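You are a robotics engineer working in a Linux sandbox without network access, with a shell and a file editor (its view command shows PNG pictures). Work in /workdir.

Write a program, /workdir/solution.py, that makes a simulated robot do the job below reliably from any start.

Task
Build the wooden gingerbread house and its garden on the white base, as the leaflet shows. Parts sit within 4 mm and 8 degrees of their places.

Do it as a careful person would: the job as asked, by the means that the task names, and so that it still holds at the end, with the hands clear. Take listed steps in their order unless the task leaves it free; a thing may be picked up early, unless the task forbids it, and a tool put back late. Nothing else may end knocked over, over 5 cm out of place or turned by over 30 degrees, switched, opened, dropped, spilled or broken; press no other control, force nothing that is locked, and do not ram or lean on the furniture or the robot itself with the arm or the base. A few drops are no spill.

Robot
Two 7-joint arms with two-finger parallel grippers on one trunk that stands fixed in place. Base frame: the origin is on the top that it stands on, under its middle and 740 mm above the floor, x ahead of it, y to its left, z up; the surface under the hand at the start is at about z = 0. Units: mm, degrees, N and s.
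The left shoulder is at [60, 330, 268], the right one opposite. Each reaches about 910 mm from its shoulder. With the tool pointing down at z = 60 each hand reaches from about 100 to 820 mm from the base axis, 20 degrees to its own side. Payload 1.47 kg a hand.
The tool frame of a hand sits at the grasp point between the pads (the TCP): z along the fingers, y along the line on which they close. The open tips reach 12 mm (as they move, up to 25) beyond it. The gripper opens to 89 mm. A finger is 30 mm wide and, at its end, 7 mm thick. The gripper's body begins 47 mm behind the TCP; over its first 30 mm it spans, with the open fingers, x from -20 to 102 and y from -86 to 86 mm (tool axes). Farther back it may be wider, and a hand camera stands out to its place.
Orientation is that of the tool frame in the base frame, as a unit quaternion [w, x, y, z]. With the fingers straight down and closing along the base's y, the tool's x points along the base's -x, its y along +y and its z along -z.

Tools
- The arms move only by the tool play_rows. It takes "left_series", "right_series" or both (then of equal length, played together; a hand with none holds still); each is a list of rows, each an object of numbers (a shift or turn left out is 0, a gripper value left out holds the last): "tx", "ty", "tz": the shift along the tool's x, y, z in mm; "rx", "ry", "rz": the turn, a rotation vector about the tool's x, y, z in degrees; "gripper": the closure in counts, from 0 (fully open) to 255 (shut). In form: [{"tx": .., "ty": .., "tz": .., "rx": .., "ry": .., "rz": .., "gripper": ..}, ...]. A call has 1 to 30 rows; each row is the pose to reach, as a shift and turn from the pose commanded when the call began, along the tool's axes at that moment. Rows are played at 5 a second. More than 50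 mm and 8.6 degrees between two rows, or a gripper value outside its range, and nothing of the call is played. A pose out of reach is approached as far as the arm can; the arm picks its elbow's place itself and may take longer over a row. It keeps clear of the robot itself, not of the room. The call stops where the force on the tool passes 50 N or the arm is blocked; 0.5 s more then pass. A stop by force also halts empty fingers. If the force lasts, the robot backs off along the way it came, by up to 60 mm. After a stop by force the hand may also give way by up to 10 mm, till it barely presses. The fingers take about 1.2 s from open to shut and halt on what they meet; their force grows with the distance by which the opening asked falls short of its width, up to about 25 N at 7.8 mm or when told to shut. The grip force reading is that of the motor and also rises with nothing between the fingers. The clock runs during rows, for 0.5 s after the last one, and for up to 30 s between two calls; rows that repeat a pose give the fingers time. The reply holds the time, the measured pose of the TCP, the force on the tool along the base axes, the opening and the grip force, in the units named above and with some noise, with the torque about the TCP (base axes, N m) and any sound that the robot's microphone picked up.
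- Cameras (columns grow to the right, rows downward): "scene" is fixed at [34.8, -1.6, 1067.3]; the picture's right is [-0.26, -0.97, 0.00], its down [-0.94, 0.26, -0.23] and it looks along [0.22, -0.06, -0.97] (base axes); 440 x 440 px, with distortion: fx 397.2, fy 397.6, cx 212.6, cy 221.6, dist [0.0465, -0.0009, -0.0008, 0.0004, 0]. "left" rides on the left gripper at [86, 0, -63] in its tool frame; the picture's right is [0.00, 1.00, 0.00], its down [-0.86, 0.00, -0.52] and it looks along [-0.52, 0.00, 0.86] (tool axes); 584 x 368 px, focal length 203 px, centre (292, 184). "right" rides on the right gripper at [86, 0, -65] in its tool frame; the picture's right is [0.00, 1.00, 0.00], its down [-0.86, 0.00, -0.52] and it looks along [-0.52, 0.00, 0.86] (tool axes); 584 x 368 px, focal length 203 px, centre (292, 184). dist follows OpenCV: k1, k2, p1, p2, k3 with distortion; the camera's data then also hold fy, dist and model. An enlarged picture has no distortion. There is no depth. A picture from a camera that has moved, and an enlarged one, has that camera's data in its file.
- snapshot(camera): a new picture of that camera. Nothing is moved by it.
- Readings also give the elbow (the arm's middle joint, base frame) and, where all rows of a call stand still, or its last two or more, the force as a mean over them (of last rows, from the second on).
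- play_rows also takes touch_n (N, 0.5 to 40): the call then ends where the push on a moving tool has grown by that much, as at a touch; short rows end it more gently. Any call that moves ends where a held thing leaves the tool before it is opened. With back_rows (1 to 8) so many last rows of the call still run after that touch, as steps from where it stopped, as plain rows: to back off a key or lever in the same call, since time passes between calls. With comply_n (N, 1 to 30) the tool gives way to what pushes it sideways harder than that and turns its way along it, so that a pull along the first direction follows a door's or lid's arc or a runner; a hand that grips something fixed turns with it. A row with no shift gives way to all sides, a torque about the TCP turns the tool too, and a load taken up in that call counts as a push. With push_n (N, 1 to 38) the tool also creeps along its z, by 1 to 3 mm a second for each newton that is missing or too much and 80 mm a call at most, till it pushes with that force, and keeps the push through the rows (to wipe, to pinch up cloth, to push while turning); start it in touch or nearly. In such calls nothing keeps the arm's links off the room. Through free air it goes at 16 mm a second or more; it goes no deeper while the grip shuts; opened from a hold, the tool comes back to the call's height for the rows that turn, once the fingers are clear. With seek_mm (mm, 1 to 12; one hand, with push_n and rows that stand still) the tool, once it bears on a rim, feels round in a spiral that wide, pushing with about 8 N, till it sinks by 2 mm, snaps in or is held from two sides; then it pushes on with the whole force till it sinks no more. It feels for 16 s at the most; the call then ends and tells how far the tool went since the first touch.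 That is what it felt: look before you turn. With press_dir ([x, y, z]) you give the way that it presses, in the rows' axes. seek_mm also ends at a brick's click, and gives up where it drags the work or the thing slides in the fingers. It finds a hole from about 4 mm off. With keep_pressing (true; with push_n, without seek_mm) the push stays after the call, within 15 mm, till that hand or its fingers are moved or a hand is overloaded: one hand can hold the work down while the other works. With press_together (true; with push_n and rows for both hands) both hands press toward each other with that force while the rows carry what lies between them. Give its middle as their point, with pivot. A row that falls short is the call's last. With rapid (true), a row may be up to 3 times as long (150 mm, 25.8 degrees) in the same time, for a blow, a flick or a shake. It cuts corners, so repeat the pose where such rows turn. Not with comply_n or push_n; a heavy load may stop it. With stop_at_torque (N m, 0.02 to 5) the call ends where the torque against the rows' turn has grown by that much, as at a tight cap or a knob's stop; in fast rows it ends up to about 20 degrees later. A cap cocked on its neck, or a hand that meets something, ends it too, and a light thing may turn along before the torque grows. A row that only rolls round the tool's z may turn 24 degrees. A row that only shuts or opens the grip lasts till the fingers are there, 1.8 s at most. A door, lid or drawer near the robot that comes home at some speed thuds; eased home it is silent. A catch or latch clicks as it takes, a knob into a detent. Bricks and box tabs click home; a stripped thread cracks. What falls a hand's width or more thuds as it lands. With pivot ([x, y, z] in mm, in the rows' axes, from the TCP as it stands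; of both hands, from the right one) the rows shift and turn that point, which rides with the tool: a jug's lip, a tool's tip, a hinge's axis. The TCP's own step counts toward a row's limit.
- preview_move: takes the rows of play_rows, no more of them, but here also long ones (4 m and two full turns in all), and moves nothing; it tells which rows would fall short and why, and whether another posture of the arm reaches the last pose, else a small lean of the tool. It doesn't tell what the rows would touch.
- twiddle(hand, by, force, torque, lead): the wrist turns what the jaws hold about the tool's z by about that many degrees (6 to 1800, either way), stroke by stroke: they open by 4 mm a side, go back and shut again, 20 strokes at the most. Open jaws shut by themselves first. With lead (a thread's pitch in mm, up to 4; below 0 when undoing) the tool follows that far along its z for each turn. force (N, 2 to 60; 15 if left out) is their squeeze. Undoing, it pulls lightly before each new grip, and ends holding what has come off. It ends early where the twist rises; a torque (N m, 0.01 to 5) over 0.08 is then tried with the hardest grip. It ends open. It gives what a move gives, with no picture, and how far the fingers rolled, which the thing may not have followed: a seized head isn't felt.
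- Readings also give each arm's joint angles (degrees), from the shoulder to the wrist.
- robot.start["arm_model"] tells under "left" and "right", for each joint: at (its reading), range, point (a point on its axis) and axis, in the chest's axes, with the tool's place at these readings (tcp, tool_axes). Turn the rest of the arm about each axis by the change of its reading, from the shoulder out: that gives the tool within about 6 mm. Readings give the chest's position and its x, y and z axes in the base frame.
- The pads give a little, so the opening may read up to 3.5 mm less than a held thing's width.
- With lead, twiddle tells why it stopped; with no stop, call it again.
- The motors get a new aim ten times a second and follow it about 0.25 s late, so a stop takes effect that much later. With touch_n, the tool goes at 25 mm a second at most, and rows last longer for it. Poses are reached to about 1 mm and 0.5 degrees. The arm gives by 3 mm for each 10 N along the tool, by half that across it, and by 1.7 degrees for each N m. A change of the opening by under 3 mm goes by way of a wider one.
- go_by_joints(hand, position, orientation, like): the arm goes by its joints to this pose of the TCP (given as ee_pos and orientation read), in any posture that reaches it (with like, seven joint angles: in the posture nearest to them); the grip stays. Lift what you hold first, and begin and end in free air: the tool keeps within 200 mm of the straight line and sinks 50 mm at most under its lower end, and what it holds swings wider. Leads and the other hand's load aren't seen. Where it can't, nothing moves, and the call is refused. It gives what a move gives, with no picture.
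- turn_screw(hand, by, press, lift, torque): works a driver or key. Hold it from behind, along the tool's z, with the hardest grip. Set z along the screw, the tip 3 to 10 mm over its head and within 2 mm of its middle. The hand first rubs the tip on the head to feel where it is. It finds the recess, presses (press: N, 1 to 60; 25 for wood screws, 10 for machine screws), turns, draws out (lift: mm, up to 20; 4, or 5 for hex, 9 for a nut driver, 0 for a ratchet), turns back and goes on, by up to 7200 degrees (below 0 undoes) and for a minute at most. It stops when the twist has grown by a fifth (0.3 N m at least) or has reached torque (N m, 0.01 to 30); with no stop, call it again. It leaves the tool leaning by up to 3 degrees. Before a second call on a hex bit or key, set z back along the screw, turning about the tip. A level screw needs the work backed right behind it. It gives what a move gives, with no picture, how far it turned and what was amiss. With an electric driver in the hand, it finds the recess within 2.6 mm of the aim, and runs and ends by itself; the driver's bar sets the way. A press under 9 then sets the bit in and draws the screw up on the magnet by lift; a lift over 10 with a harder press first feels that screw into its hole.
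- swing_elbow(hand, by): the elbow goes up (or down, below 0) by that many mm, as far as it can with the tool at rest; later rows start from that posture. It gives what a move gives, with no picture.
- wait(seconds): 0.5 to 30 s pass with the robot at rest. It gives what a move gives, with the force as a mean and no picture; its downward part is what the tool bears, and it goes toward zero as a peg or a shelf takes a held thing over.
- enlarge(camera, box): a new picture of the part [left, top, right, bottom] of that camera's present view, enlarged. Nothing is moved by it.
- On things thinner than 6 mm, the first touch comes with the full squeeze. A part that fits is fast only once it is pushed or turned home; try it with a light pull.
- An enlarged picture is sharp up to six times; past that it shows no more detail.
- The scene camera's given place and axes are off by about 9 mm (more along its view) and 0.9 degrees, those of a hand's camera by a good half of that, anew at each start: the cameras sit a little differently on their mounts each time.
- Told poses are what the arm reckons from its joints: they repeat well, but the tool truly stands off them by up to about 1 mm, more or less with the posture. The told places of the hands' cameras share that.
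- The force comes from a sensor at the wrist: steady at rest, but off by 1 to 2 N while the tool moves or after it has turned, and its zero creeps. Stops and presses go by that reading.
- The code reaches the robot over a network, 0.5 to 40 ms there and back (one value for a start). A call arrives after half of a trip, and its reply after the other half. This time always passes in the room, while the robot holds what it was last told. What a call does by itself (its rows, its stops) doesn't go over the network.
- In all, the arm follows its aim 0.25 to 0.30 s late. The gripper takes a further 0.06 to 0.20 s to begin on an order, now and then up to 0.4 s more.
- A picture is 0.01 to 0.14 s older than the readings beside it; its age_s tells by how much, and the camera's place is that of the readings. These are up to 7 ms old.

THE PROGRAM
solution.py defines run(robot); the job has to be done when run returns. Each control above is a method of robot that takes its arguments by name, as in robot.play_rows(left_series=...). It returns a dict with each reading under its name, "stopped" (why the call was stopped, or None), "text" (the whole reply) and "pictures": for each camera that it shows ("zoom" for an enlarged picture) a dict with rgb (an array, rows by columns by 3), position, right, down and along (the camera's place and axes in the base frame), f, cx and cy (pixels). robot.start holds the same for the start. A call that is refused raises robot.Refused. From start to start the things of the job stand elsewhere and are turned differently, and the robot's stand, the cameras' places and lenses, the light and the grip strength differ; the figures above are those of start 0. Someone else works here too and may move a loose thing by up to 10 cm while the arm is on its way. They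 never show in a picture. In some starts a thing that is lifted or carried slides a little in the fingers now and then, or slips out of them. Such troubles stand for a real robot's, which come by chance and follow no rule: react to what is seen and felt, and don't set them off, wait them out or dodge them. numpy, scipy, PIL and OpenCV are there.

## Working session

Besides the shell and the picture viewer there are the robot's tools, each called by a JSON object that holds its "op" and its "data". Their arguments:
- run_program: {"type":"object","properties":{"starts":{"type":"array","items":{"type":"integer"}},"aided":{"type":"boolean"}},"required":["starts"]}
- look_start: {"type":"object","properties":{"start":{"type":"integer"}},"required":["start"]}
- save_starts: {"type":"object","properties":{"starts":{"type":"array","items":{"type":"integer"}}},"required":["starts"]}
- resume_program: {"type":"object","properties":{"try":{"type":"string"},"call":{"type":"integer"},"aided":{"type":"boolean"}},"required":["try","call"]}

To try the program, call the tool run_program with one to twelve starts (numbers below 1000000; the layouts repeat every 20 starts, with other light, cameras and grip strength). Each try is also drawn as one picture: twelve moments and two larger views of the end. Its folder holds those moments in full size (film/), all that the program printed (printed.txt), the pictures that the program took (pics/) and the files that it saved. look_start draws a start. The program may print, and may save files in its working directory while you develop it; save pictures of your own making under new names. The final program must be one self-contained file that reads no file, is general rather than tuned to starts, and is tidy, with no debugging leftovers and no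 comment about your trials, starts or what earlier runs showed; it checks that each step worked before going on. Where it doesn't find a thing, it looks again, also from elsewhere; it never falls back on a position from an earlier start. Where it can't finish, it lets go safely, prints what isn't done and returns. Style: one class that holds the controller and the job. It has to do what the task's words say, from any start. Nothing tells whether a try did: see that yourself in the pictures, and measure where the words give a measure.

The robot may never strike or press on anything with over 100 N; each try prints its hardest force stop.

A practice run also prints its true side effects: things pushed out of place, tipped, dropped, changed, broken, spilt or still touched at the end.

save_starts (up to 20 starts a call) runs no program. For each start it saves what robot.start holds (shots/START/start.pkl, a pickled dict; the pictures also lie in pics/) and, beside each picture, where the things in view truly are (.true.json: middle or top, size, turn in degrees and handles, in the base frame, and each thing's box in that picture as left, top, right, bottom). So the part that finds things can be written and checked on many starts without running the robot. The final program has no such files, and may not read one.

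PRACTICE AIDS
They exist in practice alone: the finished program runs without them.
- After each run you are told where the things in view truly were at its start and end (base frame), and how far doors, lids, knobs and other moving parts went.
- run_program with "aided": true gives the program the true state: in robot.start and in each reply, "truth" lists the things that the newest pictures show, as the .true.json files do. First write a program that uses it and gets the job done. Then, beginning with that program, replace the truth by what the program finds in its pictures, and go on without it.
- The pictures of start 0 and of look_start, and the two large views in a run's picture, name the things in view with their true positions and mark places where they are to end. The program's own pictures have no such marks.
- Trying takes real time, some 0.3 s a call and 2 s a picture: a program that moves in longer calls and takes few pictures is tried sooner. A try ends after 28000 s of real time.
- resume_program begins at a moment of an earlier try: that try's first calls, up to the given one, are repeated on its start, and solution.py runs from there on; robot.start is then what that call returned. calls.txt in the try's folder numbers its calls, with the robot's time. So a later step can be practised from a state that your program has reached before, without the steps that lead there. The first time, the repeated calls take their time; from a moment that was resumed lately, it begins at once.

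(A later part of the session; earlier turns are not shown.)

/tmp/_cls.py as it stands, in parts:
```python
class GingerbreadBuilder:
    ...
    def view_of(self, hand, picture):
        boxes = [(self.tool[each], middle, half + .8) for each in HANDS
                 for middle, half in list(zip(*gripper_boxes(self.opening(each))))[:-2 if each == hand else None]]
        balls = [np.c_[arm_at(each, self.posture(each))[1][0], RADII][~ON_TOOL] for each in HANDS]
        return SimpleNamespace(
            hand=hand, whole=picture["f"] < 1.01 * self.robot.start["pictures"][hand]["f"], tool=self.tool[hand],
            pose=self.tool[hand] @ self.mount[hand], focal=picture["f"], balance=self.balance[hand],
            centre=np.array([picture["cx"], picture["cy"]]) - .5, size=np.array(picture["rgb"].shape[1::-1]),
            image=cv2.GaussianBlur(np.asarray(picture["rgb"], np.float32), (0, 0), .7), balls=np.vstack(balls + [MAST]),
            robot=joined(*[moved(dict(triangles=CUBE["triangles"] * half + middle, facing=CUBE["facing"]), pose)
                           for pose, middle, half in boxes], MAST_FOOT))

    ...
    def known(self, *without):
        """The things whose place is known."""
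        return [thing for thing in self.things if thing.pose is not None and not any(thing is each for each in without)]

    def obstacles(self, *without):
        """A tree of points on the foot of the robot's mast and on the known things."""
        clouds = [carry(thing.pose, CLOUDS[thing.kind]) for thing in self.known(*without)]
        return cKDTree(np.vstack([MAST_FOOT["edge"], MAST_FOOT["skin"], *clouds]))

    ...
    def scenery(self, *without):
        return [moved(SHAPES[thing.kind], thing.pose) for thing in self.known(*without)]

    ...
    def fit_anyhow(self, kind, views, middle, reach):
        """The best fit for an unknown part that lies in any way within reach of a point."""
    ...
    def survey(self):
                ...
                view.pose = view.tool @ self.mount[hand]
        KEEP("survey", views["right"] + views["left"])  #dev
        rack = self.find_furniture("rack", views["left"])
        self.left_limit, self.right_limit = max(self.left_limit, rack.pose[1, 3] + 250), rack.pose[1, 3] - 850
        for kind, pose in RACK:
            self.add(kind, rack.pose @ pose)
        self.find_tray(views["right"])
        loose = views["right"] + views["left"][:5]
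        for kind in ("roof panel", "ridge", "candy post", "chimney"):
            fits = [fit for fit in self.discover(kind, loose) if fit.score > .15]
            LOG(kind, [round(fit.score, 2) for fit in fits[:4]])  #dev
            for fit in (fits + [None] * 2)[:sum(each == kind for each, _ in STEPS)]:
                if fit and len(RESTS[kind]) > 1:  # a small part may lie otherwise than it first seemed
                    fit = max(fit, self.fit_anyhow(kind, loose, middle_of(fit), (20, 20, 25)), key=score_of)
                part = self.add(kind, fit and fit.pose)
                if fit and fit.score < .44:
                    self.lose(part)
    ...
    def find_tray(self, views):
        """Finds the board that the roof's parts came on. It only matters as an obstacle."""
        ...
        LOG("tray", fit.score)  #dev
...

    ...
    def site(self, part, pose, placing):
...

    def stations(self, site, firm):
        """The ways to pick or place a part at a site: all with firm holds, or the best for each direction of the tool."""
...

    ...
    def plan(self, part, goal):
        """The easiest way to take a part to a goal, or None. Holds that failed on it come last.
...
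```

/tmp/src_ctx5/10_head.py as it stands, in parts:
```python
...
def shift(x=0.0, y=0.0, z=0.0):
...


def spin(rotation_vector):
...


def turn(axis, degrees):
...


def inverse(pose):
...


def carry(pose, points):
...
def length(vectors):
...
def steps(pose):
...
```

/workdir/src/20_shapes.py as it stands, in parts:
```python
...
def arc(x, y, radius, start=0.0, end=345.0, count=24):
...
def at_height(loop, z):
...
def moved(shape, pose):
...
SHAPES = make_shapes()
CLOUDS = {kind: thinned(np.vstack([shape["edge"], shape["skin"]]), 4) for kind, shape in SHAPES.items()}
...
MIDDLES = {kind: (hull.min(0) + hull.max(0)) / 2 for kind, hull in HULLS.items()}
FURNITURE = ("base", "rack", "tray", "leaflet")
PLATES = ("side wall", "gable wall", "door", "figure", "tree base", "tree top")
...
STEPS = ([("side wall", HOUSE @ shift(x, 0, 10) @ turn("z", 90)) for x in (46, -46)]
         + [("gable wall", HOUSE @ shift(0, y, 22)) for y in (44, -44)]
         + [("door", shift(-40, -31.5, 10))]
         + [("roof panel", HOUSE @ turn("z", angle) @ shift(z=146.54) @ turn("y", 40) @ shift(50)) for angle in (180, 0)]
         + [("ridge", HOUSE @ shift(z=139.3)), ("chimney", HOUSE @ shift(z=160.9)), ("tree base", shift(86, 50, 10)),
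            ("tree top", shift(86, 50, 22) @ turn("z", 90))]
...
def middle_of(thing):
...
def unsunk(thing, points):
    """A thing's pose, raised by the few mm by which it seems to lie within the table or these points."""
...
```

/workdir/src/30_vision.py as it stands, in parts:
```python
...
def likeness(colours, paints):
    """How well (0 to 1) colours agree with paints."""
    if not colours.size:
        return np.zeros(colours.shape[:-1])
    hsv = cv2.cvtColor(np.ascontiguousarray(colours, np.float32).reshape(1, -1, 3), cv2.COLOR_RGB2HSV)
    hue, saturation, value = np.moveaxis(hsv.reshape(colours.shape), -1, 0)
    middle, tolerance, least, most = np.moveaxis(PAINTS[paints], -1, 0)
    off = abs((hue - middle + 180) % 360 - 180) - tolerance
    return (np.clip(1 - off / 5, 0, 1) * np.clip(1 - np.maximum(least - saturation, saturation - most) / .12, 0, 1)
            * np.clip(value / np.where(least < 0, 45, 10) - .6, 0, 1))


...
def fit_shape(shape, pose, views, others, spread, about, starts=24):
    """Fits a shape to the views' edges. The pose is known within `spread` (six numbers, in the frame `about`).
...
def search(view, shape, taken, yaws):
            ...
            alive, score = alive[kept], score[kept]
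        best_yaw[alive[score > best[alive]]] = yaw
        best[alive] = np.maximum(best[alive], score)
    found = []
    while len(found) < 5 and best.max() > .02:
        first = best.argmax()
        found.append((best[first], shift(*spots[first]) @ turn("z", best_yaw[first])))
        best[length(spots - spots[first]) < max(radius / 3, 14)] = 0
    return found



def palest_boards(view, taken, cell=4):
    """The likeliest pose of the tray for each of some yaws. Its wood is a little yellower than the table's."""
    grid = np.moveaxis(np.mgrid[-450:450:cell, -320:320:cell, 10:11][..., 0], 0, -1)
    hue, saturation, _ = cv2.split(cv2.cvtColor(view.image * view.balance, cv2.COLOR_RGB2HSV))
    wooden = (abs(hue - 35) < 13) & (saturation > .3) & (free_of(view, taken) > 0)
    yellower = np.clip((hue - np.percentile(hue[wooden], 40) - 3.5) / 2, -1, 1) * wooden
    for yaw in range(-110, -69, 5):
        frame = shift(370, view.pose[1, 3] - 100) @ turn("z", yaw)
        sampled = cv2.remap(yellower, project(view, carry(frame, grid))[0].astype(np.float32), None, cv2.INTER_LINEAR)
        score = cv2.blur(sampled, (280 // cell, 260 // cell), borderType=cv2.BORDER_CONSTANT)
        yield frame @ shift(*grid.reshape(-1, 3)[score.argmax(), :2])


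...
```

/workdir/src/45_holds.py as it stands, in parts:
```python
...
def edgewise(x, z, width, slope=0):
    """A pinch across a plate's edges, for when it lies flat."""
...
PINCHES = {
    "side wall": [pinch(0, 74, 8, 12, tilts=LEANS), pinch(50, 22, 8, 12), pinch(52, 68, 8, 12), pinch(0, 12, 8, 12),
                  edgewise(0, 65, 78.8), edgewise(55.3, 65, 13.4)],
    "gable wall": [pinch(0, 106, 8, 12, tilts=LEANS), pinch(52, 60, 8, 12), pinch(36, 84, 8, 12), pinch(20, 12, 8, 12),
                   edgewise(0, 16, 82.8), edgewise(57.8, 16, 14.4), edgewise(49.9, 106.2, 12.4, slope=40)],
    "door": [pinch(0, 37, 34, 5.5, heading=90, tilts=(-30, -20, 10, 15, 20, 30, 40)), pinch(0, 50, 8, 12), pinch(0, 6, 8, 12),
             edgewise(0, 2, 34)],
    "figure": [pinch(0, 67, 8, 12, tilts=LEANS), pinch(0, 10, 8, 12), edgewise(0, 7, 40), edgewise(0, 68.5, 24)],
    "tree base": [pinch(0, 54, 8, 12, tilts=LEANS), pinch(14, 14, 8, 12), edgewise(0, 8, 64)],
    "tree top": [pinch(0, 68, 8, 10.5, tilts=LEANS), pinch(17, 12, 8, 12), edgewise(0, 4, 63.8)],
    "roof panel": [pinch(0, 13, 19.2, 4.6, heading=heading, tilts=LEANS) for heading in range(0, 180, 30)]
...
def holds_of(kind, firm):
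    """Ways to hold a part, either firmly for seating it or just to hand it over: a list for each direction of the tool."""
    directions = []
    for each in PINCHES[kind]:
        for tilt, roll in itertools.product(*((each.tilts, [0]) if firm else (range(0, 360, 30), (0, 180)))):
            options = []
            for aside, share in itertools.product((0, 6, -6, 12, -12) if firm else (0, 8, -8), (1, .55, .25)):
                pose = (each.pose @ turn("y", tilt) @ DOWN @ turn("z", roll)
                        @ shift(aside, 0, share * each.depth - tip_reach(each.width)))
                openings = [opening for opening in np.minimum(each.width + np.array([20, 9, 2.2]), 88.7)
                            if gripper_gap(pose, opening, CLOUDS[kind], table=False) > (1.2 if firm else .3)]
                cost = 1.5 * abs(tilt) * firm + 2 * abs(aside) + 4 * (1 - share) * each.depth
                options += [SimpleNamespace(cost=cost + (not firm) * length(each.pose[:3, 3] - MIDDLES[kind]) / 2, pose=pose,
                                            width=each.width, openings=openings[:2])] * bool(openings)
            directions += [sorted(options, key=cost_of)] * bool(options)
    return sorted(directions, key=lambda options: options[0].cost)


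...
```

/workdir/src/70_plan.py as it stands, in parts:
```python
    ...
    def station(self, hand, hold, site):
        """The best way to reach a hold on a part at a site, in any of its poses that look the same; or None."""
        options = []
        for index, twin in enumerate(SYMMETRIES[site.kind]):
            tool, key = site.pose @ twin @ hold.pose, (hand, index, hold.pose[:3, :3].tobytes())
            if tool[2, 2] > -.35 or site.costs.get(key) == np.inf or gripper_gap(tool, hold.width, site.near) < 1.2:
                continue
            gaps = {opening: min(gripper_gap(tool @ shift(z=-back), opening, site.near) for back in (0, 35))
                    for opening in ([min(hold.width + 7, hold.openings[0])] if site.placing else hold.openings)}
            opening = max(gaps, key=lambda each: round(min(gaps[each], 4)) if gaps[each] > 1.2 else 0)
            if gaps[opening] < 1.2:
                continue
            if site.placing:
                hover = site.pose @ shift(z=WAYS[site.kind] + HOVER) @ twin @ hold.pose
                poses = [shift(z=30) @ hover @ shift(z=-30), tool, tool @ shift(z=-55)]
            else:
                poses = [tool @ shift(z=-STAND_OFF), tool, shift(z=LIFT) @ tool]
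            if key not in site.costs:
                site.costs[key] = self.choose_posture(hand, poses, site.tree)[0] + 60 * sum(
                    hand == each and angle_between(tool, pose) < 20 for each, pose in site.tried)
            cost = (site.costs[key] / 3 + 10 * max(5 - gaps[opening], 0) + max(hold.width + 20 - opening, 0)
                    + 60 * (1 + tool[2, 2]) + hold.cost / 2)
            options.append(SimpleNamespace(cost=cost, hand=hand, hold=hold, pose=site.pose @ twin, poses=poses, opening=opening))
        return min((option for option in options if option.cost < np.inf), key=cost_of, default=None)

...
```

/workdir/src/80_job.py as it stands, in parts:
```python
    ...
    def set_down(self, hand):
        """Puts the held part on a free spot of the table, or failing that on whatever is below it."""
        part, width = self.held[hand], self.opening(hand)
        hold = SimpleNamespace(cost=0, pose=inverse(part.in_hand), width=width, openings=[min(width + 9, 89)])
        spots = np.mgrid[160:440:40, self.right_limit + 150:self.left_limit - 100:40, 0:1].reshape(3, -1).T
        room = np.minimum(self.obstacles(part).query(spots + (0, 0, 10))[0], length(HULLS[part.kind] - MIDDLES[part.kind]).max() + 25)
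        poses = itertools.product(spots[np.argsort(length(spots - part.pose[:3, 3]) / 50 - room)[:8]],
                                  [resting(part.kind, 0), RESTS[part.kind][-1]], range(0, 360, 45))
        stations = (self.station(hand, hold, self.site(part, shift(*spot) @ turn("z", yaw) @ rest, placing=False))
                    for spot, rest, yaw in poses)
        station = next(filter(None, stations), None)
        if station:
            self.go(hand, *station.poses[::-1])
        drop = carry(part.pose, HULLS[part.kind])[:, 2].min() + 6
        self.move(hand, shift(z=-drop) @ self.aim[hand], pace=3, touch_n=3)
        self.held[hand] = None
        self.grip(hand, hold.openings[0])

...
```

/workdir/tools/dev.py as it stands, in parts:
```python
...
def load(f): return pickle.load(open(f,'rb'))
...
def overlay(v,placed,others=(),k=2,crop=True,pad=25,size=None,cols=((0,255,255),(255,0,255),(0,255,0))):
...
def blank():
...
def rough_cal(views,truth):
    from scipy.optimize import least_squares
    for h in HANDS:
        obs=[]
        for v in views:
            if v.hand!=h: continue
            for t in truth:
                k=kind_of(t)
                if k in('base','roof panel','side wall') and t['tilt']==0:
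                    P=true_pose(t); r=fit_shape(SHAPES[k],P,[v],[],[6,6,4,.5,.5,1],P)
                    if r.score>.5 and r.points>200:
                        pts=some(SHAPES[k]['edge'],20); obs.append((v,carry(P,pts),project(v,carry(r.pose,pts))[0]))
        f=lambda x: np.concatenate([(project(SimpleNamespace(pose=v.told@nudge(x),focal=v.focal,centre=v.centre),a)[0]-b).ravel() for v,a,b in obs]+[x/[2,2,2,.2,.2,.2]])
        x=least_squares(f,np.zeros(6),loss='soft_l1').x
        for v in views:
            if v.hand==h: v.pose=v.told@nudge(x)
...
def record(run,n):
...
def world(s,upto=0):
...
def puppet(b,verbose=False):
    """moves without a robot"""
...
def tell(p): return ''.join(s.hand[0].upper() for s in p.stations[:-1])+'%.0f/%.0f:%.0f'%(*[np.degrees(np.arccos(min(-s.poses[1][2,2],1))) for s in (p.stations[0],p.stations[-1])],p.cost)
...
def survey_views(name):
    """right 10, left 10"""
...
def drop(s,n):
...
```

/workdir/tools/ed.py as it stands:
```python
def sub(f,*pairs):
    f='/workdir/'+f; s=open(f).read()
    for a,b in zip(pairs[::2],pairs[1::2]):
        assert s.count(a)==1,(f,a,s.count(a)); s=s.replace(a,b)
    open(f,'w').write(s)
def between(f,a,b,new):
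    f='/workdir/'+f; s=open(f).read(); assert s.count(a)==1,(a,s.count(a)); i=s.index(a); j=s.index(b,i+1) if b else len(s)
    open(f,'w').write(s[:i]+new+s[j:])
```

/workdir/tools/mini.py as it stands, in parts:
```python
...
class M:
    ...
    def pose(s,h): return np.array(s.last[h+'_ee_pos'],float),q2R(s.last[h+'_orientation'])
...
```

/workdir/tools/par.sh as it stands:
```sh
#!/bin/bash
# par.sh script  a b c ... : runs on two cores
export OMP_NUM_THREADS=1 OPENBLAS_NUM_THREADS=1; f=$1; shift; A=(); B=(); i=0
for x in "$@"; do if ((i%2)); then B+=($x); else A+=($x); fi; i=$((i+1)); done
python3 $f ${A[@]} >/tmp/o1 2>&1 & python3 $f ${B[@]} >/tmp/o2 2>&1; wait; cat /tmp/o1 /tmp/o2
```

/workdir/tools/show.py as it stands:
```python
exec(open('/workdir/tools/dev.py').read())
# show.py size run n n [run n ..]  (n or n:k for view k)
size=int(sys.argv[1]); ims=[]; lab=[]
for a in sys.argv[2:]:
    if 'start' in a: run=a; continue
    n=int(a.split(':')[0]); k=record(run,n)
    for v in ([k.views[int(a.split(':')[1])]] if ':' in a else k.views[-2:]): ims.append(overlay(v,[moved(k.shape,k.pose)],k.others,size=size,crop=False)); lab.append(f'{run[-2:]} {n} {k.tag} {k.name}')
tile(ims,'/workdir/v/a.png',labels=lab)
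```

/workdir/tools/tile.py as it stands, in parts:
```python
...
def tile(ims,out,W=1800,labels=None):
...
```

```bash
cd /workdir && python3 - <<'E'
exec(open('/workdir/tools/ed.py').read())
sub('src/70_plan.py','(hand, index, hold.pose[:3, :3].tobytes())','(hand, index, hold.direction)')
sub('src/45_holds.py','width=each.width, openings=openings[:2])]','width=each.width, openings=openings[:2], direction=(id(each), tilt, roll))]')
sub('src/80_job.py','openings=[min(width + 9, 89)])','openings=[min(width + 9, 89)], direction=None)')
E
cat > /tmp/a.py <<'E'
exec(open('/workdir/tools/dev.py').read())
for a in open('/workdir/data/drops.txt').read().split():
    s,n=map(int,a.split('.')); d=load(f'/workdir/data/drop{a}.pkl'); k=drop(s,n); rack=[t for t in k.b.things if t.kind=='rack'][0]
    print(a,d.kind[:9],(carry(d.pose,MIDDLES[d.kind])-rack.pose[:3,3]).round().astype(int),int(np.degrees(np.arccos(d.pose[2,2]))),end=' | ')
E
python3 /tmp/a.py; for r in 023_start20 023_start33 024_start58 024_start52 024_start55 024_start29 023_start29; do [ -d runs/$r ] && echo $r && grep -B6 -m1 -E "slip|left the tool|SOUND" runs/$r/log.txt | cut -c1-110 | grep -E "grasp|slip|left the|SOUND|====="; done
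```

```text
3.0 chimney [  62 -643   26] 0 | 4.0 door [ -98 -379   25] 90 | 3.1 side wall [-35  46  59] 5 | 4.1 gable wal [-7 22 66] 43 | 3.2 tree top [ 106 -184    3] 89 | 4.2 candy pos [ 158 -366   15] 97 | 3.3 door [ -81 -189   39] 89 | 4.3 figure [-12 -83  24] 90 | 3.4 candy pos [  16 -446   14] 93 | 4.4 roof pane [-111 -385   41] 0 | 3.5 gable wal [71 53 67] 38 | 4.5 ridge [  57 -432   16] 147 | 3.6 tree base [  19 -210   44] 110 | 4.6 side wall [-100   35   61] 6 | 3.7 roof pane [  -1 -356   34] 0 | 4.7 tree top [ -32 -243   25] 89 | 3.8 figure [ -13 -164   24] 105 | 4.8 tree base [ 73 -85  25] 90 | 3.9 ridge [ -25 -634   28] 0 | 4.9 chimney [-119 -457   25] 178 | 11.0 roof pane [  33 -454   32] 16 | 6.1 ridge [   6 -362   40] 0 | 11.1 door [-110 -134   37] 92 | 6.2 figure [ -22 -163   39] 55 | 11.2 gable wal [91 53 71] 8 | 6.3 side wall [-160  -27   17] 98 | 11.3 tree top [ 59 -14  25] 90 | 6.4 gable wal [82 16 84] 0 | 023_start20
133 180s grasp [0.16 0.17 0.05 -0.12 -0.24 -0.15] F[-0.2, -0.2, 0.2] M[0.03, -0.05, -0.01] w8.0
140 188s STOP go_by_joints stopped (left hand): the held thing left the tool; the commanded pose is now the me
023_start33
65 106s grasp [-0.05 0.03 0.67 -0.02 -0.19 -0.03] F[0.0, 0.1, -0.1] M[-0.02, 0.0, 0.01] w8.1
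70 110s STOP go_by_joints stopped (right hand): the held thing left the tool; the commanded pose is now the me
024_start58
97 139s grasp [0.32 0.09 0.11 -0.04 0.04 0.13] F[0.1, 0.0, 0.2] M[0.02, -0.04, -0.01] w8.0
102 144s STOP go_by_joints stopped (right hand): the held thing left the tool; the commanded pose is now the m
024_start52
234 323s grasp [0.17 -0.01 0.64 -0.15 0.02 -0.35] F[-0.2, -0.2, 0.3] M[0.04, -0.01, 0.0] w19.2
240 330s STOP go_by_joints stopped (left hand): the held thing left the tool; the commanded pose is now the me
024_start55
200 266s grasp [-0.43 -0.68 -0.56 0.19 -0.06 0.10] F[-0.2, 0.2, 0.2] M[-0.05, -0.02, -0.02] w34.0
205 273s STOP go_by_joints stopped (right hand): the held thing left the tool; the commanded pose is now the mTraceback (most recent call last):
  File "/tmp/a.py", line 3, in <module>
    s,n=map(int,a.split('.')); d=load(f'/workdir/data/drop{a}.pkl'); k=drop(s,n); rack=[t for t in k.b.things if t.kind=='rack'][0]
                                 ~~~~^^^^^^^^^^^^^^^^^^^^^^^^^^^^^^
  File "<string>", line 9, in load
FileNotFoundError: [Errno 2] No such file or directory: '/workdir/data/drop11.4.pkl'
```

```bash
cd /workdir && cat > tools/mkfalls.py <<'E'
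exec(open('/workdir/tools/dev.py').read())
def heightmap(things):
    H=np.zeros((900,1600),np.float32)
    for t in things:
        if t.kind=='leaflet': continue
        sh=moved(SHAPES[t.kind],t.pose); up=np.array([0,0,1.]); lo=np.floor(sh['edge'].min(0)[:2]).astype(int); hi=np.ceil(sh['edge'].max(0)[:2]).astype(int)
        planes={}
        for tri,n in zip(sh['triangles'],sh['facing']):
            if n[2]>.1: planes.setdefault((*np.round(n,3),round(n@tri[0],1)),[]).append(tri)
        for (*n,d),tris in planes.items():
            X,Y=np.mgrid[lo[0]:hi[0]+1,lo[1]:hi[1]+1]; c=np.zeros(X.shape)
            for T in tris:
                s=[(T[i-1][0]-X-.01)*(T[i][1]-Y-.02)-(T[i][0]-X-.01)*(T[i-1][1]-Y-.02) for i in range(3)]
                c+=(np.min(s,0)>0)*1.-(np.max(s,0)<0)
            z=np.where(c>.5,(d-n[0]*X-n[1]*Y)/n[2],0); H[X+50,Y+750]=np.maximum(H[X+50,Y+750],z)
    return H
def settle(kind,P,H,rng):
    pts=np.vstack([SHAPES[kind]['edge'],SHAPES[kind]['skin']]); com=SHAPES[kind]['skin'].mean(0)
    def land(P):
        w=carry(P,pts); g=w[:,2]-H[np.clip(w[:,0].round().astype(int)+50,0,899),np.clip(w[:,1].round().astype(int)+750,0,1599)]
        return shift(z=-g.min())@P,(w-[0,0,g.min()])[g<g.min()+1]
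    P,C=land(P)
    for i in range(1500):
        c=C[C[:,2].argmin()] if rng.random()<.8 else C[rng.integers(len(C))]; r=rng.normal(size=3)*(1,1,.1)*(3 if i<1000 else .7)
        Q,D=land(shift(*c)@spin(r)@shift(*-c)@P)
        if carry(Q,com)[2]<carry(P,com)[2]-.03*length(r): P,C=Q,D
    return P
for n in map(int,sys.argv[1:]):
    rng=np.random.default_rng(n); s=n%20; i=rng.integers(14); b=world(s,i); kind,G=STEPS[i]
    c=[t for t in b.things if t.kind==kind and t.goal is None]
    if not c: continue
    part=c[rng.integers(len(c))]; f=rng.random()**2*.6; to=(b.base.pose@G)[:3,3]-part.pose[:3,3]; m=middle_of(part)
    P=shift(*m+to*f+rng.normal(size=3)*(12+30*f))@turn('z',rng.normal()*(8+60*f))@shift(*-m)@part.pose@turn('x',rng.choice([-1,1])*rng.uniform(12,70) if kind in PLATES+('candy post',) else rng.normal()*(70 if kind!='roof panel' else 20)+180*(rng.random()<.1))
    P=settle(kind,P,heightmap(b.known(part)),rng)
    pickle.dump((s,i,[t is part for t in b.things].index(True),P),open(f'/workdir/data/fall{n}.pkl','wb'))
E
cat >> tools/dev.py <<'E'
def fall(n):
    s,i,j,P=load(f'/workdir/data/fall{n}.pkl'); b=puppet(world(s,i)); part=b.things[j]; part.pose=P; part.last_place=middle_of(part)
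    b.front_limit=705 if s in(7,13,15,16,17) else 755
    return b,part,b.base.pose@STEPS[i][1]
E
cat > tools/t_fall.py <<'E'
exec(open('/workdir/tools/dev.py').read())
for n in sys.argv[1:]:
    if not glob.glob(f'/workdir/data/fall{n}.pkl'): continue
    b,part,goal=fall(n); t0=time.time(); p=b.plan(part,goal)
    src=b.site(part,unsunk(part,b.obstacles(part).data),False)
    print(n,part.kind.replace(' ','_'),'%.0f'%np.degrees(np.arccos(part.pose[2,2])),tell(p) if p else 'NOCHAIN' if b.stations(src,False) else 'NOPICK','%.0f'%(time.time()-t0),flush=True)
E
time tools/par.sh tools/mkfalls.py $(seq 0 199); time tools/par.sh tools/t_fall.py $(seq 0 199) > /tmp/falls.txt; cat > tools/falls_sum.py <<'E'
import collections
R=collections.defaultdict(list)
for l in open('/tmp/falls.txt'):
    w=l.split()
    if len(w)==5: R[w[1]].append(w)
    else: print(l[:150],end='')
for k,v in R.items(): print(k,len(v),'maxt',max(int(w[4]) for w in v),' '.join('%s%s:%s'%(w[3][2],w[0],w[2]) for w in v if w[3].startswith('NO')))
E
python3 tools/falls_sum.py
```

```text
candy_post 27 maxt 12 P45:81 P169:81 P171:81
tree_top 19 maxt 2 P50:76 P82:95 P100:99 P182:105 P91:98
roof_panel 31 maxt 3 P92:165 P119:176 P163:165 P189:157 P199:163
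chimney 9 maxt 3 P193:90
gable_wall 16 maxt 2 
ridge 21 maxt 3 
tree_base 16 maxt 3 C28:59 C44:58 P70:90 P84:97 P104:101 P138:90 P152:90 C75:6 C153:49
side_wall 29 maxt 2 P27:111 P57:155 P79:106 P107:105 P117:98 P123:28
figure 19 maxt 3 P156:90 P39:86 P71:84 P183:103
door 13 maxt 3 P154:90 P172:165
real	0m44.476s
user	1m26.137s
sys	0m1.036s

real	3m12.487s
user	6m7.306s
sys	0m6.676s
```

```bash
cd /workdir && cat > tools/show_fall.py <<'E'
exec(open('/workdir/tools/dev.py').read())
def render(b,part,size=290,span=300):
    R=turn('x',-35)@turn('z',100); m=middle_of(part); im=np.full((size,size,3),40,np.uint8); P=[];C=[]
    for t in b.known():
        sh=moved(SHAPES[t.kind],t.pose); col=np.array((255,90,60) if t is part else (200,200,200) if t.kind=='base' else (190,160,90) if t.kind in FURNITURE else (80,160,255))
        P+=[sh['edge'],sh['skin']]; C+=[np.tile(col,(len(sh['edge']),1)),np.tile(col*.55,(len(sh['skin']),1))]
    for y in(330,-330): P.append(at_height(arc(60,y,62,0,360,200),0)); C.append(np.tile((0,255,0),(200,1)))
    P=carry(R,np.vstack(P)-m); C=np.vstack(C)
    for i in np.argsort(P[:,2]):
        if abs(P[i,:2]).max()<span/2: cv2.circle(im,(int(size/2+P[i,0]*size/span),int(size/2-P[i,1]*size/span)),1,C[i].tolist(),-1)
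    return im
if __name__=='__main__':
    F=[fall(n)[:2] for n in sys.argv[1:]]
    tile([render(*f) for f in F],'/workdir/v/a.png',labels=['%s %s %s'%(n,f[1].kind,middle_of(f[1]).round()) for n,f in zip(sys.argv[1:],F)])
E
python3 tools/show_fall.py 45 169 50 82 91 92 119 193 28 75 70 84 138 27 79 117 123 156 39 183 154 172 44 100
```

```text
(no output)
```

View /workdir/v/a.png

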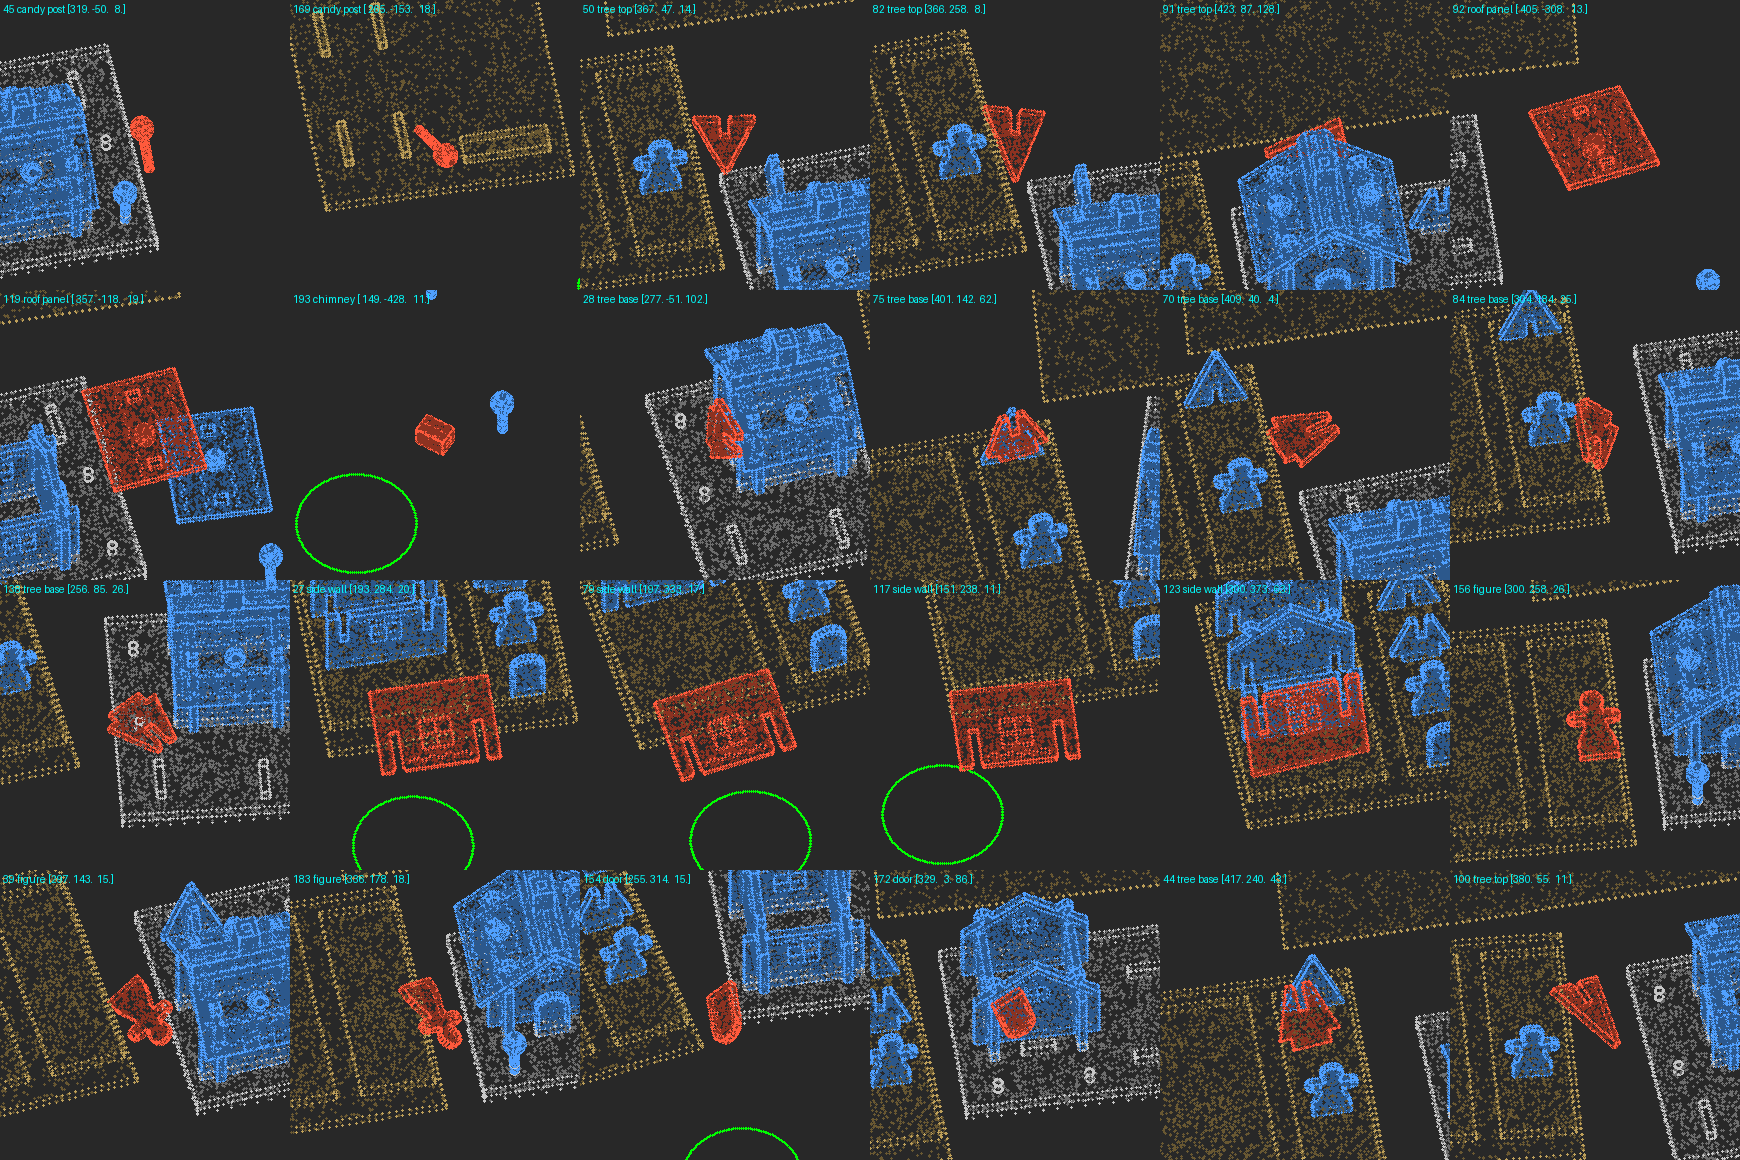

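```bash
cd /workdir && python3 - <<'E'
exec(open('/workdir/tools/ed.py').read())
sub('src/45_holds.py','edgewise(0, 65, 78.8), edgewise(55.3, 65, 13.4)]','edgewise(0, 65, 78.8), edgewise(55.3, 65, 13.4)]',
'edgewise(0, 2, 34)],','edgewise(0, 2, 34), edgewise(0, 31.5, 63, slope=90)],',
'edgewise(0, 7, 40), edgewise(0, 68.5, 24)],','edgewise(0, 7, 40), edgewise(0, 68.5, 24),\n               edgewise(0, 49.8, 54), edgewise(0, 40.1, 80.3, slope=90)],',
'edgewise(0, 8, 64)],','edgewise(0, 8, 64), edgewise(0, 0, 40),\n                  edgewise(0, 33, 66, slope=90)],',
'edgewise(0, 4, 63.8)],','edgewise(0, 4, 63.8),\n                 edgewise(0, 41, 82, slope=90), edgewise(3.7, 10.3, 60, slope=20)],',
'range(0, 360, 30), (0, 180)','range(0, 360, 15), (0, 180)','else (0, 8, -8)','else (0, 7, -7, 13, -13)')
E
cat > /tmp/a.py <<'E'
exec(open('/workdir/tools/dev.py').read())
for k in PINCHES:
    t=time.time(); H=holds_of(k,False); out=[]
    for p in PINCHES[k]:
        L=carry(inverse(p.pose),np.vstack([SHAPES[k]['edge'],SHAPES[k]['triangles'].reshape(-1,3)])); L=L[(abs(L[:,0])<16)&(abs(L[:,2])<16)&(abs(L[:,1])<p.width/2+3)]
        out.append('%g(%.1f %.1f)%d'%(p.width,L[:,1].min(),L[:,1].max(),sum(o[0].direction[0]==id(p) for o in H)))
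    print(k,len(H),'%.1fs'%(time.time()-t),*out)
E
python3 /tmp/a.py; grep NO /tmp/falls.txt | cut -d' ' -f1 > data/hardfalls.txt; tools/par.sh tools/t_fall.py $(cat data/hardfalls.txt) | tr '\n' '|'
```

```text
side wall 176 3.0s 8(-4.3 4.3)26 8(-4.0 4.0)26 8(-4.0 4.0)26 8(-4.0 4.0)26 78.8(-39.4 39.4)36 13.4(-6.7 6.7)36
gable wall 215 3.0s 8(-4.3 4.3)28 8(-4.3 4.3)28 8(-4.3 4.3)27 8(-4.0 4.0)26 82.8(-41.4 41.4)34 14.4(-7.2 7.2)34 12.4(-6.2 6.2)38
door 240 0.8s 34(-17.0 17.0)48 8(-4.3 4.3)48 8(-4.3 4.3)48 34(-17.0 17.0)48 63(-31.5 31.5)48
figure 256 1.1s 8(-4.0 4.0)38 8(-4.0 4.0)42 40(-20.0 20.0)42 24(-13.6 13.6)38 54(-27.0 27.0)48 80.3(-40.1 40.2)48
tree base 230 0.9s 8(-4.0 4.0)48 8(-4.0 4.0)48 64(-32.0 32.0)48 40(-21.5 21.5)38 66(-33.0 33.0)48
tree top 212 1.3s 8(-4.0 4.0)38 8(-4.0 4.0)42 63.8(-31.9 31.9)42 82(-41.0 41.0)48 60(-30.0 29.9)42
roof panel 195 3.5s 19.2(-10.4 10.4)26 19.2(-12.4 12.4)22 19.2(-9.8 9.8)22 19.2(-9.8 9.8)26 19.2(-9.8 9.8)22 19.2(-12.4 12.4)22 6(-3.0 3.3)26 6(-3.0 3.3)29
ridge 181 1.4s 36(-18.0 18.0)48 36(-18.0 18.0)40 8.1(-6.0 6.0)30 8.1(-4.0 4.0)26 21.6(-10.8 10.8)37
chimney 96 0.5s 22(-11.0 11.0)48 22(-11.0 11.0)48
candy post 96 0.4s 21.7(-10.9 10.9)48 8(-4.0 4.0)48
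28 tree_base 59 RLR38/0:822 5|50 tree_top 76 NOPICK 4|82 tree_top 95 NOPICK 3|92 roof_panel 165 NOPICK 4|104 tree_base 101 LR36/0:487 4|152 tree_base 90 NOPICK 4|156 figure 90 RLR0/0:827 5|182 tree_top 105 LR19/0:432 1|39 figure 86 LRL41/0:1016 6|57 side_wall 155 NOPICK 4|75 tree_base 6 NOCHAIN 5|91 tree_top 98 RL62/0:497 4|117 side_wall 98 RL22/0:505 1|123 side_wall 28 LRL13/0:869 2|163 roof_panel 165 NOPICK 3|171 candy_post 81 LR39/0:527 12|189 roof_panel 157 NOPICK 2|199 roof_panel 163 NOPICK 1|44 tree_base 58 RL2/0:443 4|70 tree_base 90 NOPICK 4|84 tree_base 97 LR38/0:516 7|100 tree_top 99 NOPICK 8|138 tree_base 90 RL30/0:470 3|154 door 90 LR31/20:492 4|172 door 165 LRL55/30:945 3|27 side_wall 111 LR24/0:552 3|45 candy_post 81 NOPICK 19|71 figure 84 RLR25/0:878 9|79 side_wall 106 LR29/0:507 2|107 side_wall 105 LR30/0:541 2|119 roof_panel 176 NOPICK 4|153 tree_base 49 NOCHAIN 43|169 candy_post 81 LR6/0:484 10|183 figure 103 NOPICK 9|193 chimney 90 RL45/0:561 3|
```

```bash
cd /workdir && sed -n 1,45p runs/030_start5/log.txt | cut -c1-150 | grep -v " cal "; python3 tools/show.py 440 030_start5 13 14
```

```text
31 21s base [0.89]
31 21s leaflet [1.0, 0.21]
56 65s rack [0.68]
56 65s tray 0.13
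56 65s roof panel [0.65, 0.64]
56 65s ridge [0.46, 0.31, 0.28, 0.26]
56 65s candy post [0.62, 0.54, 0.23, 0.2]
56 65s #9 anyhow candy post 0.61(0.67 0.67) n946 
56 65s #10 anyhow candy post 0.53(0.54 0.78) n680 
56 65s chimney [0.35, 0.26, 0.21, 0.21]
56 65s #11 anyhow chimney 0.33(0.40 0.56) n712 
63 101s #12 anyhow chimney 0.94(0.94 0.89) n248 
69 111s #13 anyhow chimney 0.42(0.50 0.59) n285 
69 111s #14 look chimney 0.37(0.48 0.50) n259 [1.13 4.13 2.63 0.13 -2.02 0.92]
69 111s NOTE find chimney 0.94 0.42 0.37 [442.66 -302.26 18.74] [-0.08 0.07 -0.99]
76 118s #15 anyhow chimney 0.43(0.43 0.87) n226 
82 128s #16 anyhow chimney 0.16(0.26 0.30) n114 
82 128s #17 look chimney 0.16(0.22 0.44) n165 [-0.34 -1.16 -8.38 -1.40 -0.63 -0.30]
82 128s NOTE find chimney 0.43 0.16 0.16 [142.34 -171.03 8.55] [0.92 -0.38 -0.07]
89 136s #18 anyhow chimney 0.80(0.80 0.81) n232 
96 144s #19 anyhow chimney 0.24(0.32 0.49) n248 
96 144s save step
96 144s ===== side wall left 86.20 [0.00 0.00 87.38 180.00 0.00 0.00]
103 156s #20 look side wall 0.94(0.94 0.85) n558 [1.76 -0.37 -0.44 0.06 -0.38 0.09]
106 158s #21 look side wall 0.93(0.93 0.86) n734 [0.01 -0.00 0.13 0.13 0.01 0.04]
111 166s grasp [-0.15 0.31 -0.43 -0.11 0.04 0.12] F[-0.1, 0.0, -0.2] M[0.01, -0.02, 0.0] w8.0
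115 170s #22 held side wall 0.88(0.88 0.80) n136 [-0.37 0.51 0.01 0.09 0.03 -0.17]
115 170s #23 held side wall 0.88(0.88 0.81) n136 [-0.77 0.56 0.43 0.07 -0.11 -0.19]
115 170s #24 held side wall 0.88(0.88 0.80) n136 [-0.52 0.52 -2.82 0.07 -0.03 -0.16]
115 170s hold [-0.38 0.53 0.00 0.09 0.03 -0.17]
118 174s FAIL drop
118 174s save fail
118 174s save step
125 178s #25 anyhow side wall 0.74(0.74 0.91) n417 
131 189s #26 anyhow side wall 0.88(0.88 0.85) n607 
```

View /workdir/v/a.png

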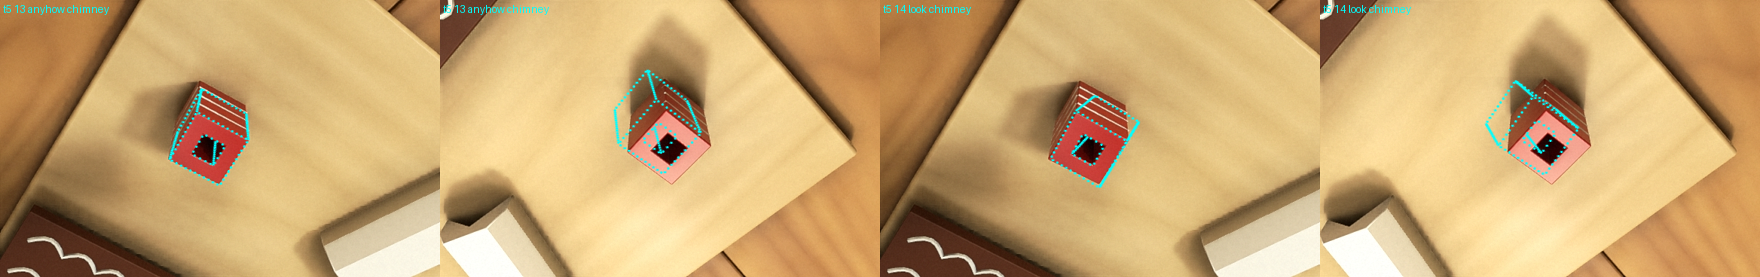

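```bash
cd /workdir && python3 - <<'E'
exec(open('/workdir/tools/ed.py').read())
sub('src/30_vision.py','''    off = abs((hue''','''    least = least - (middle < 30) * np.clip((value - 190) / 200, 0, .22)  # glare pales the reds
    off = abs((hue''','    return found\n\n\n\ndef palest','    return found\n\n\ndef palest')
E
cat > /tmp/a.py <<'E'
exec(open('/workdir/tools/dev.py').read())
k=record('030_start5',13); v=k.views[1]; c=v.image[200,330]*v.balance; print(cv2.cvtColor(c[None,None],cv2.COLOR_RGB2HSV))
b=blank(); b.things=[SimpleNamespace(kind=q,pose=P) for q,P in k.things]
f=b.fit_anyhow('chimney',k.views,carry(record('030_start5',12).pose,MIDDLES['chimney']),(25,25,40)); print(f.score,middle_of(f),carry(record('030_start5',12).pose,MIDDLES['chimney']))
ims=[]
for name in ('030_start5','15'):
    s,V=survey_views(name); b=world(s%20); b.things=[t for t in b.things if t.kind in('base','rack','leaflet')+PLATES]; R=[v for v in V if v.hand=='right']
    seeds=list(palest_boards(R[0], [carry(thing.pose, CLOUDS[thing.kind]) for thing in b.known()]))
    for p in seeds:
        f=fit_shape(SHAPES["tray"], p, R, b.scenery(), (8, 8, 1, .2, .2, 2), p); print(steps(p)[[0,1,5]].round(),steps(f.pose)[[0,1,5]].round(),'%.2f %.2f'%(f.outline,f.skin),end='|')
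    print(); ims.append(overlay(R[0],[moved(SHAPES['tray'],seeds[4])],crop=False,k=1.4))
tile(ims,'/workdir/v/a.png')
E
python3 /tmp/a.py
```

```text
[[[  2.8    0.32 230.32]]]
0.6574634846929622 [ 446.15 -306.09   25.66] [ 438.55 -307.11   16.3 ]
[ 120. -534. -110.] [ 119. -528. -110.] 0.08 0.99|[ 111. -544. -105.] [ 110. -547. -105.] 0.09 0.97|[ 105. -559. -100.] [ 104. -560. -100.] 0.08 0.98|[ 110. -562.  -95.] [ 113. -558.  -95.] 0.08 0.97|[ 106. -556.  -90.] [ 105. -552.  -89.] 0.07 0.98|[ 110. -543.  -85.] [ 120. -546.  -86.] 0.10 0.97|[ 111. -558.  -80.] [ 113. -560.  -81.] 0.07 0.96|[ 130. -549.  -75.] [ 136. -550.  -76.] 0.06 0.89|[ 335. -254.  -70.] [ 328. -248.  -71.] 0.14 0.65|
[ 195. -905. -110.] [ 192. -906. -110.] 0.17 0.68|[ 193. -908. -105.] [ 188. -902. -106.] 0.14 0.68|[ 194. -916. -100.] [ 192. -914. -101.] 0.12 0.66|[ 196. -927.  -95.] [ 196. -929.  -96.] 0.10 0.62|[ 198. -940.  -90.] [ 192. -941.  -89.] 0.11 0.64|[ 176. -798.  -85.] [ 174. -798.  -85.] 0.12 0.55|[ 172. -799.  -80.] [ 166. -800.  -79.] 0.11 0.54|[ 169. -811.  -75.] [ 167. -817.  -77.] 0.11 0.57|[ 171. -824.  -70.] [ 170. -835.  -68.] 0.10 0.58|
```

View /workdir/v/a.png

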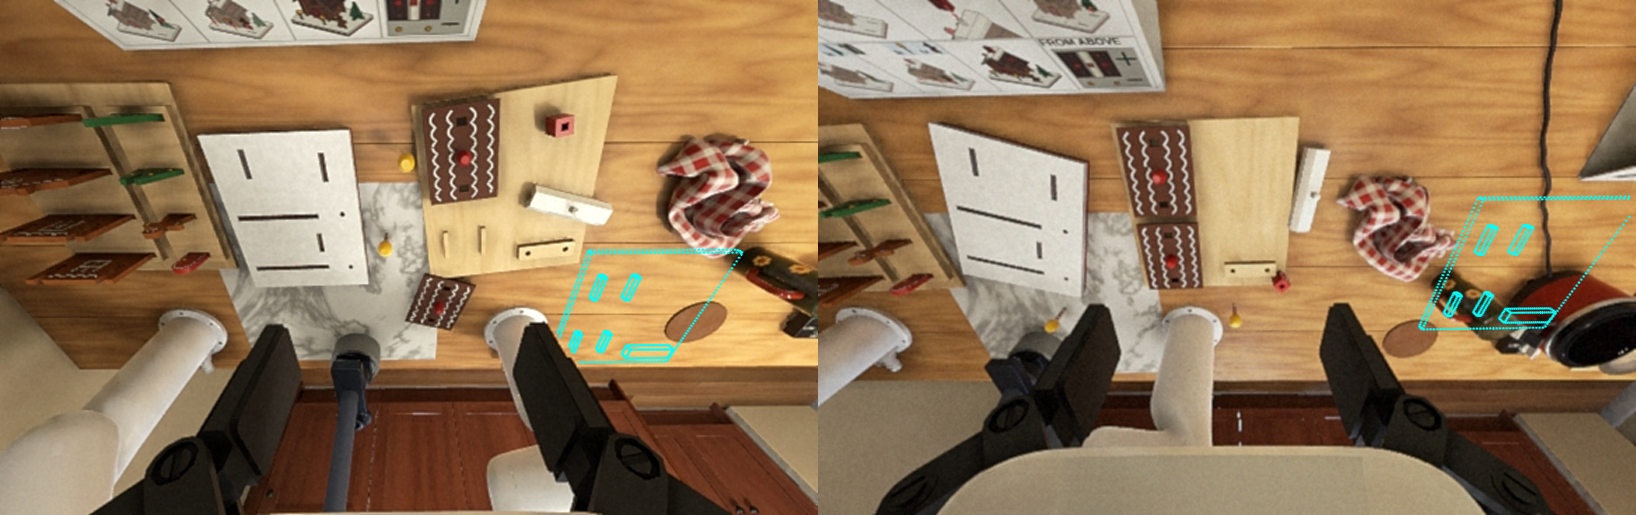

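```bash
cd /workdir && python3 - <<'E'
exec(open('/workdir/tools/ed.py').read())
sub('src/30_vision.py','''        score = cv2.blur(sampled, (280 // cell, 260 // cell), borderType=cv2.BORDER_CONSTANT)
        yield frame @ shift(*grid.reshape(-1, 3)[score.argmax(), :2])''','''        within, with_margin = (cv2.blur(sampled, ((280 + margin) // cell, (260 + margin) // cell)) for margin in (0, 40))
        yield frame @ shift(*grid[40:-40, 40:-40].reshape(-1, 3)[(within - .85 * with_margin)[40:-40, 40:-40].argmax(), :2])''',
'np.mgrid[-450:450:cell, -320:320:cell, 10:11]','np.mgrid[-520:520:cell, -340:340:cell, 10:11]','shift(370, view.pose[1, 3] - 100)','shift(340, view.pose[1, 3] - 100)')
E
cat > /tmp/a.py <<'E'
exec(open('/workdir/tools/dev.py').read())
def LOG(*a): print('%.2f'%a[1],end=' ')
for name in sys.argv[1:]:
    s,V=survey_views(name); b=world(s%20); b.things=[t for t in b.things if t.kind in('base','rack','leaflet')+PLATES]; R=[v for v in V if v.hand=='right']
    b.find_tray(R); print('%d(%.0f %.0f %.0f)'%(s%20,*steps(b.things[-1].pose)[[0,1,5]]) if b.things[-1].kind=='tray' else name+' NO TRAY',end=' | ')
    if name.isdigit() and b.things[-1].kind=='tray':
        f=f'/workdir/data/found{s}.pkl'; F=[t for t in load(f) if t.kind!='tray']+[b.things[-1]]; pickle.dump(F,open(f,'wb'))
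E
tools/par.sh /tmp/a.py $(seq 0 19) $(ls runs/*/survey.pkl | cut -d/ -f2)
```

```text
0.55 0(354 -360 -90) | 0.57 2(359 -131 -89) | 0.69 4(356 -261 -90) | 0.56 6(354 -279 -88) | 0.31 8(355 -361 -90) | 0.57 10(354 -360 -90) | 0.34 12(355 -362 -91) | 0.24 14 NO TRAY | 0.53 16(304 -210 -90) | 0.48 18(359 -261 -89) | 0.35 11(354 -260 -90) | 0.50 3(353 -260 -90) | 0.50 3(353 -260 -90) | 0.70 4(355 -260 -90) | 0.52 6(353 -279 -88) | 0.48 16(304 -210 -90) | 0.63 4(355 -261 -90) | 0.28 7(305 -310 -90) | 0.46 9(357 -160 -90) | 0.33 15(313 -376 -88) | 0.40 18(359 -261 -89) | 0.53 9(355 -160 -90) | 0.50 1(349 -361 -92) | 0.55 3(354 -260 -90) | 0.51 6(352 -278 -88) | 0.50 2(360 -131 -89) | 0.39 8(355 -361 -90) | 0.44 18(360 -261 -89) | 0.34 13(305 -361 -90) | 0.53 5(347 -263 -82) | 0.52 1(349 -361 -92) | 0.59 3(355 -260 -90) | 0.54 5(347 -262 -83) | 0.37 7(304 -310 -90) | 0.50 9(355 -161 -90) | 0.36 11(355 -260 -90) | 0.41 13(304 -360 -90) | 0.31 15(313 -379 -88) | 0.42 17(317 -408 -90) | 0.34 19(372 -252 -92) | 0.33 11(354 -259 -90) | 0.33 11(353 -260 -90) | 0.51 0(354 -360 -90) | 0.57 5(346 -261 -82) | 0.39 13(303 -360 -90) | 0.47 1(350 -361 -92) | 0.48 5(345 -260 -82) | 0.33 8(356 -360 -90) | 0.41 12(354 -360 -90) | 0.43 16(307 -208 -91) | 0.34 19(372 -252 -91) | 0.47 10(356 -360 -90) | 0.35 11(354 -260 -90) | 0.68 4(354 -260 -90) | 0.42 1(349 -361 -93) | 0.35 7(304 -309 -90) | 0.52 9(354 -160 -90) | 0.58 0(354 -360 -90) | 0.51 3(355 -261 -90) | 
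```

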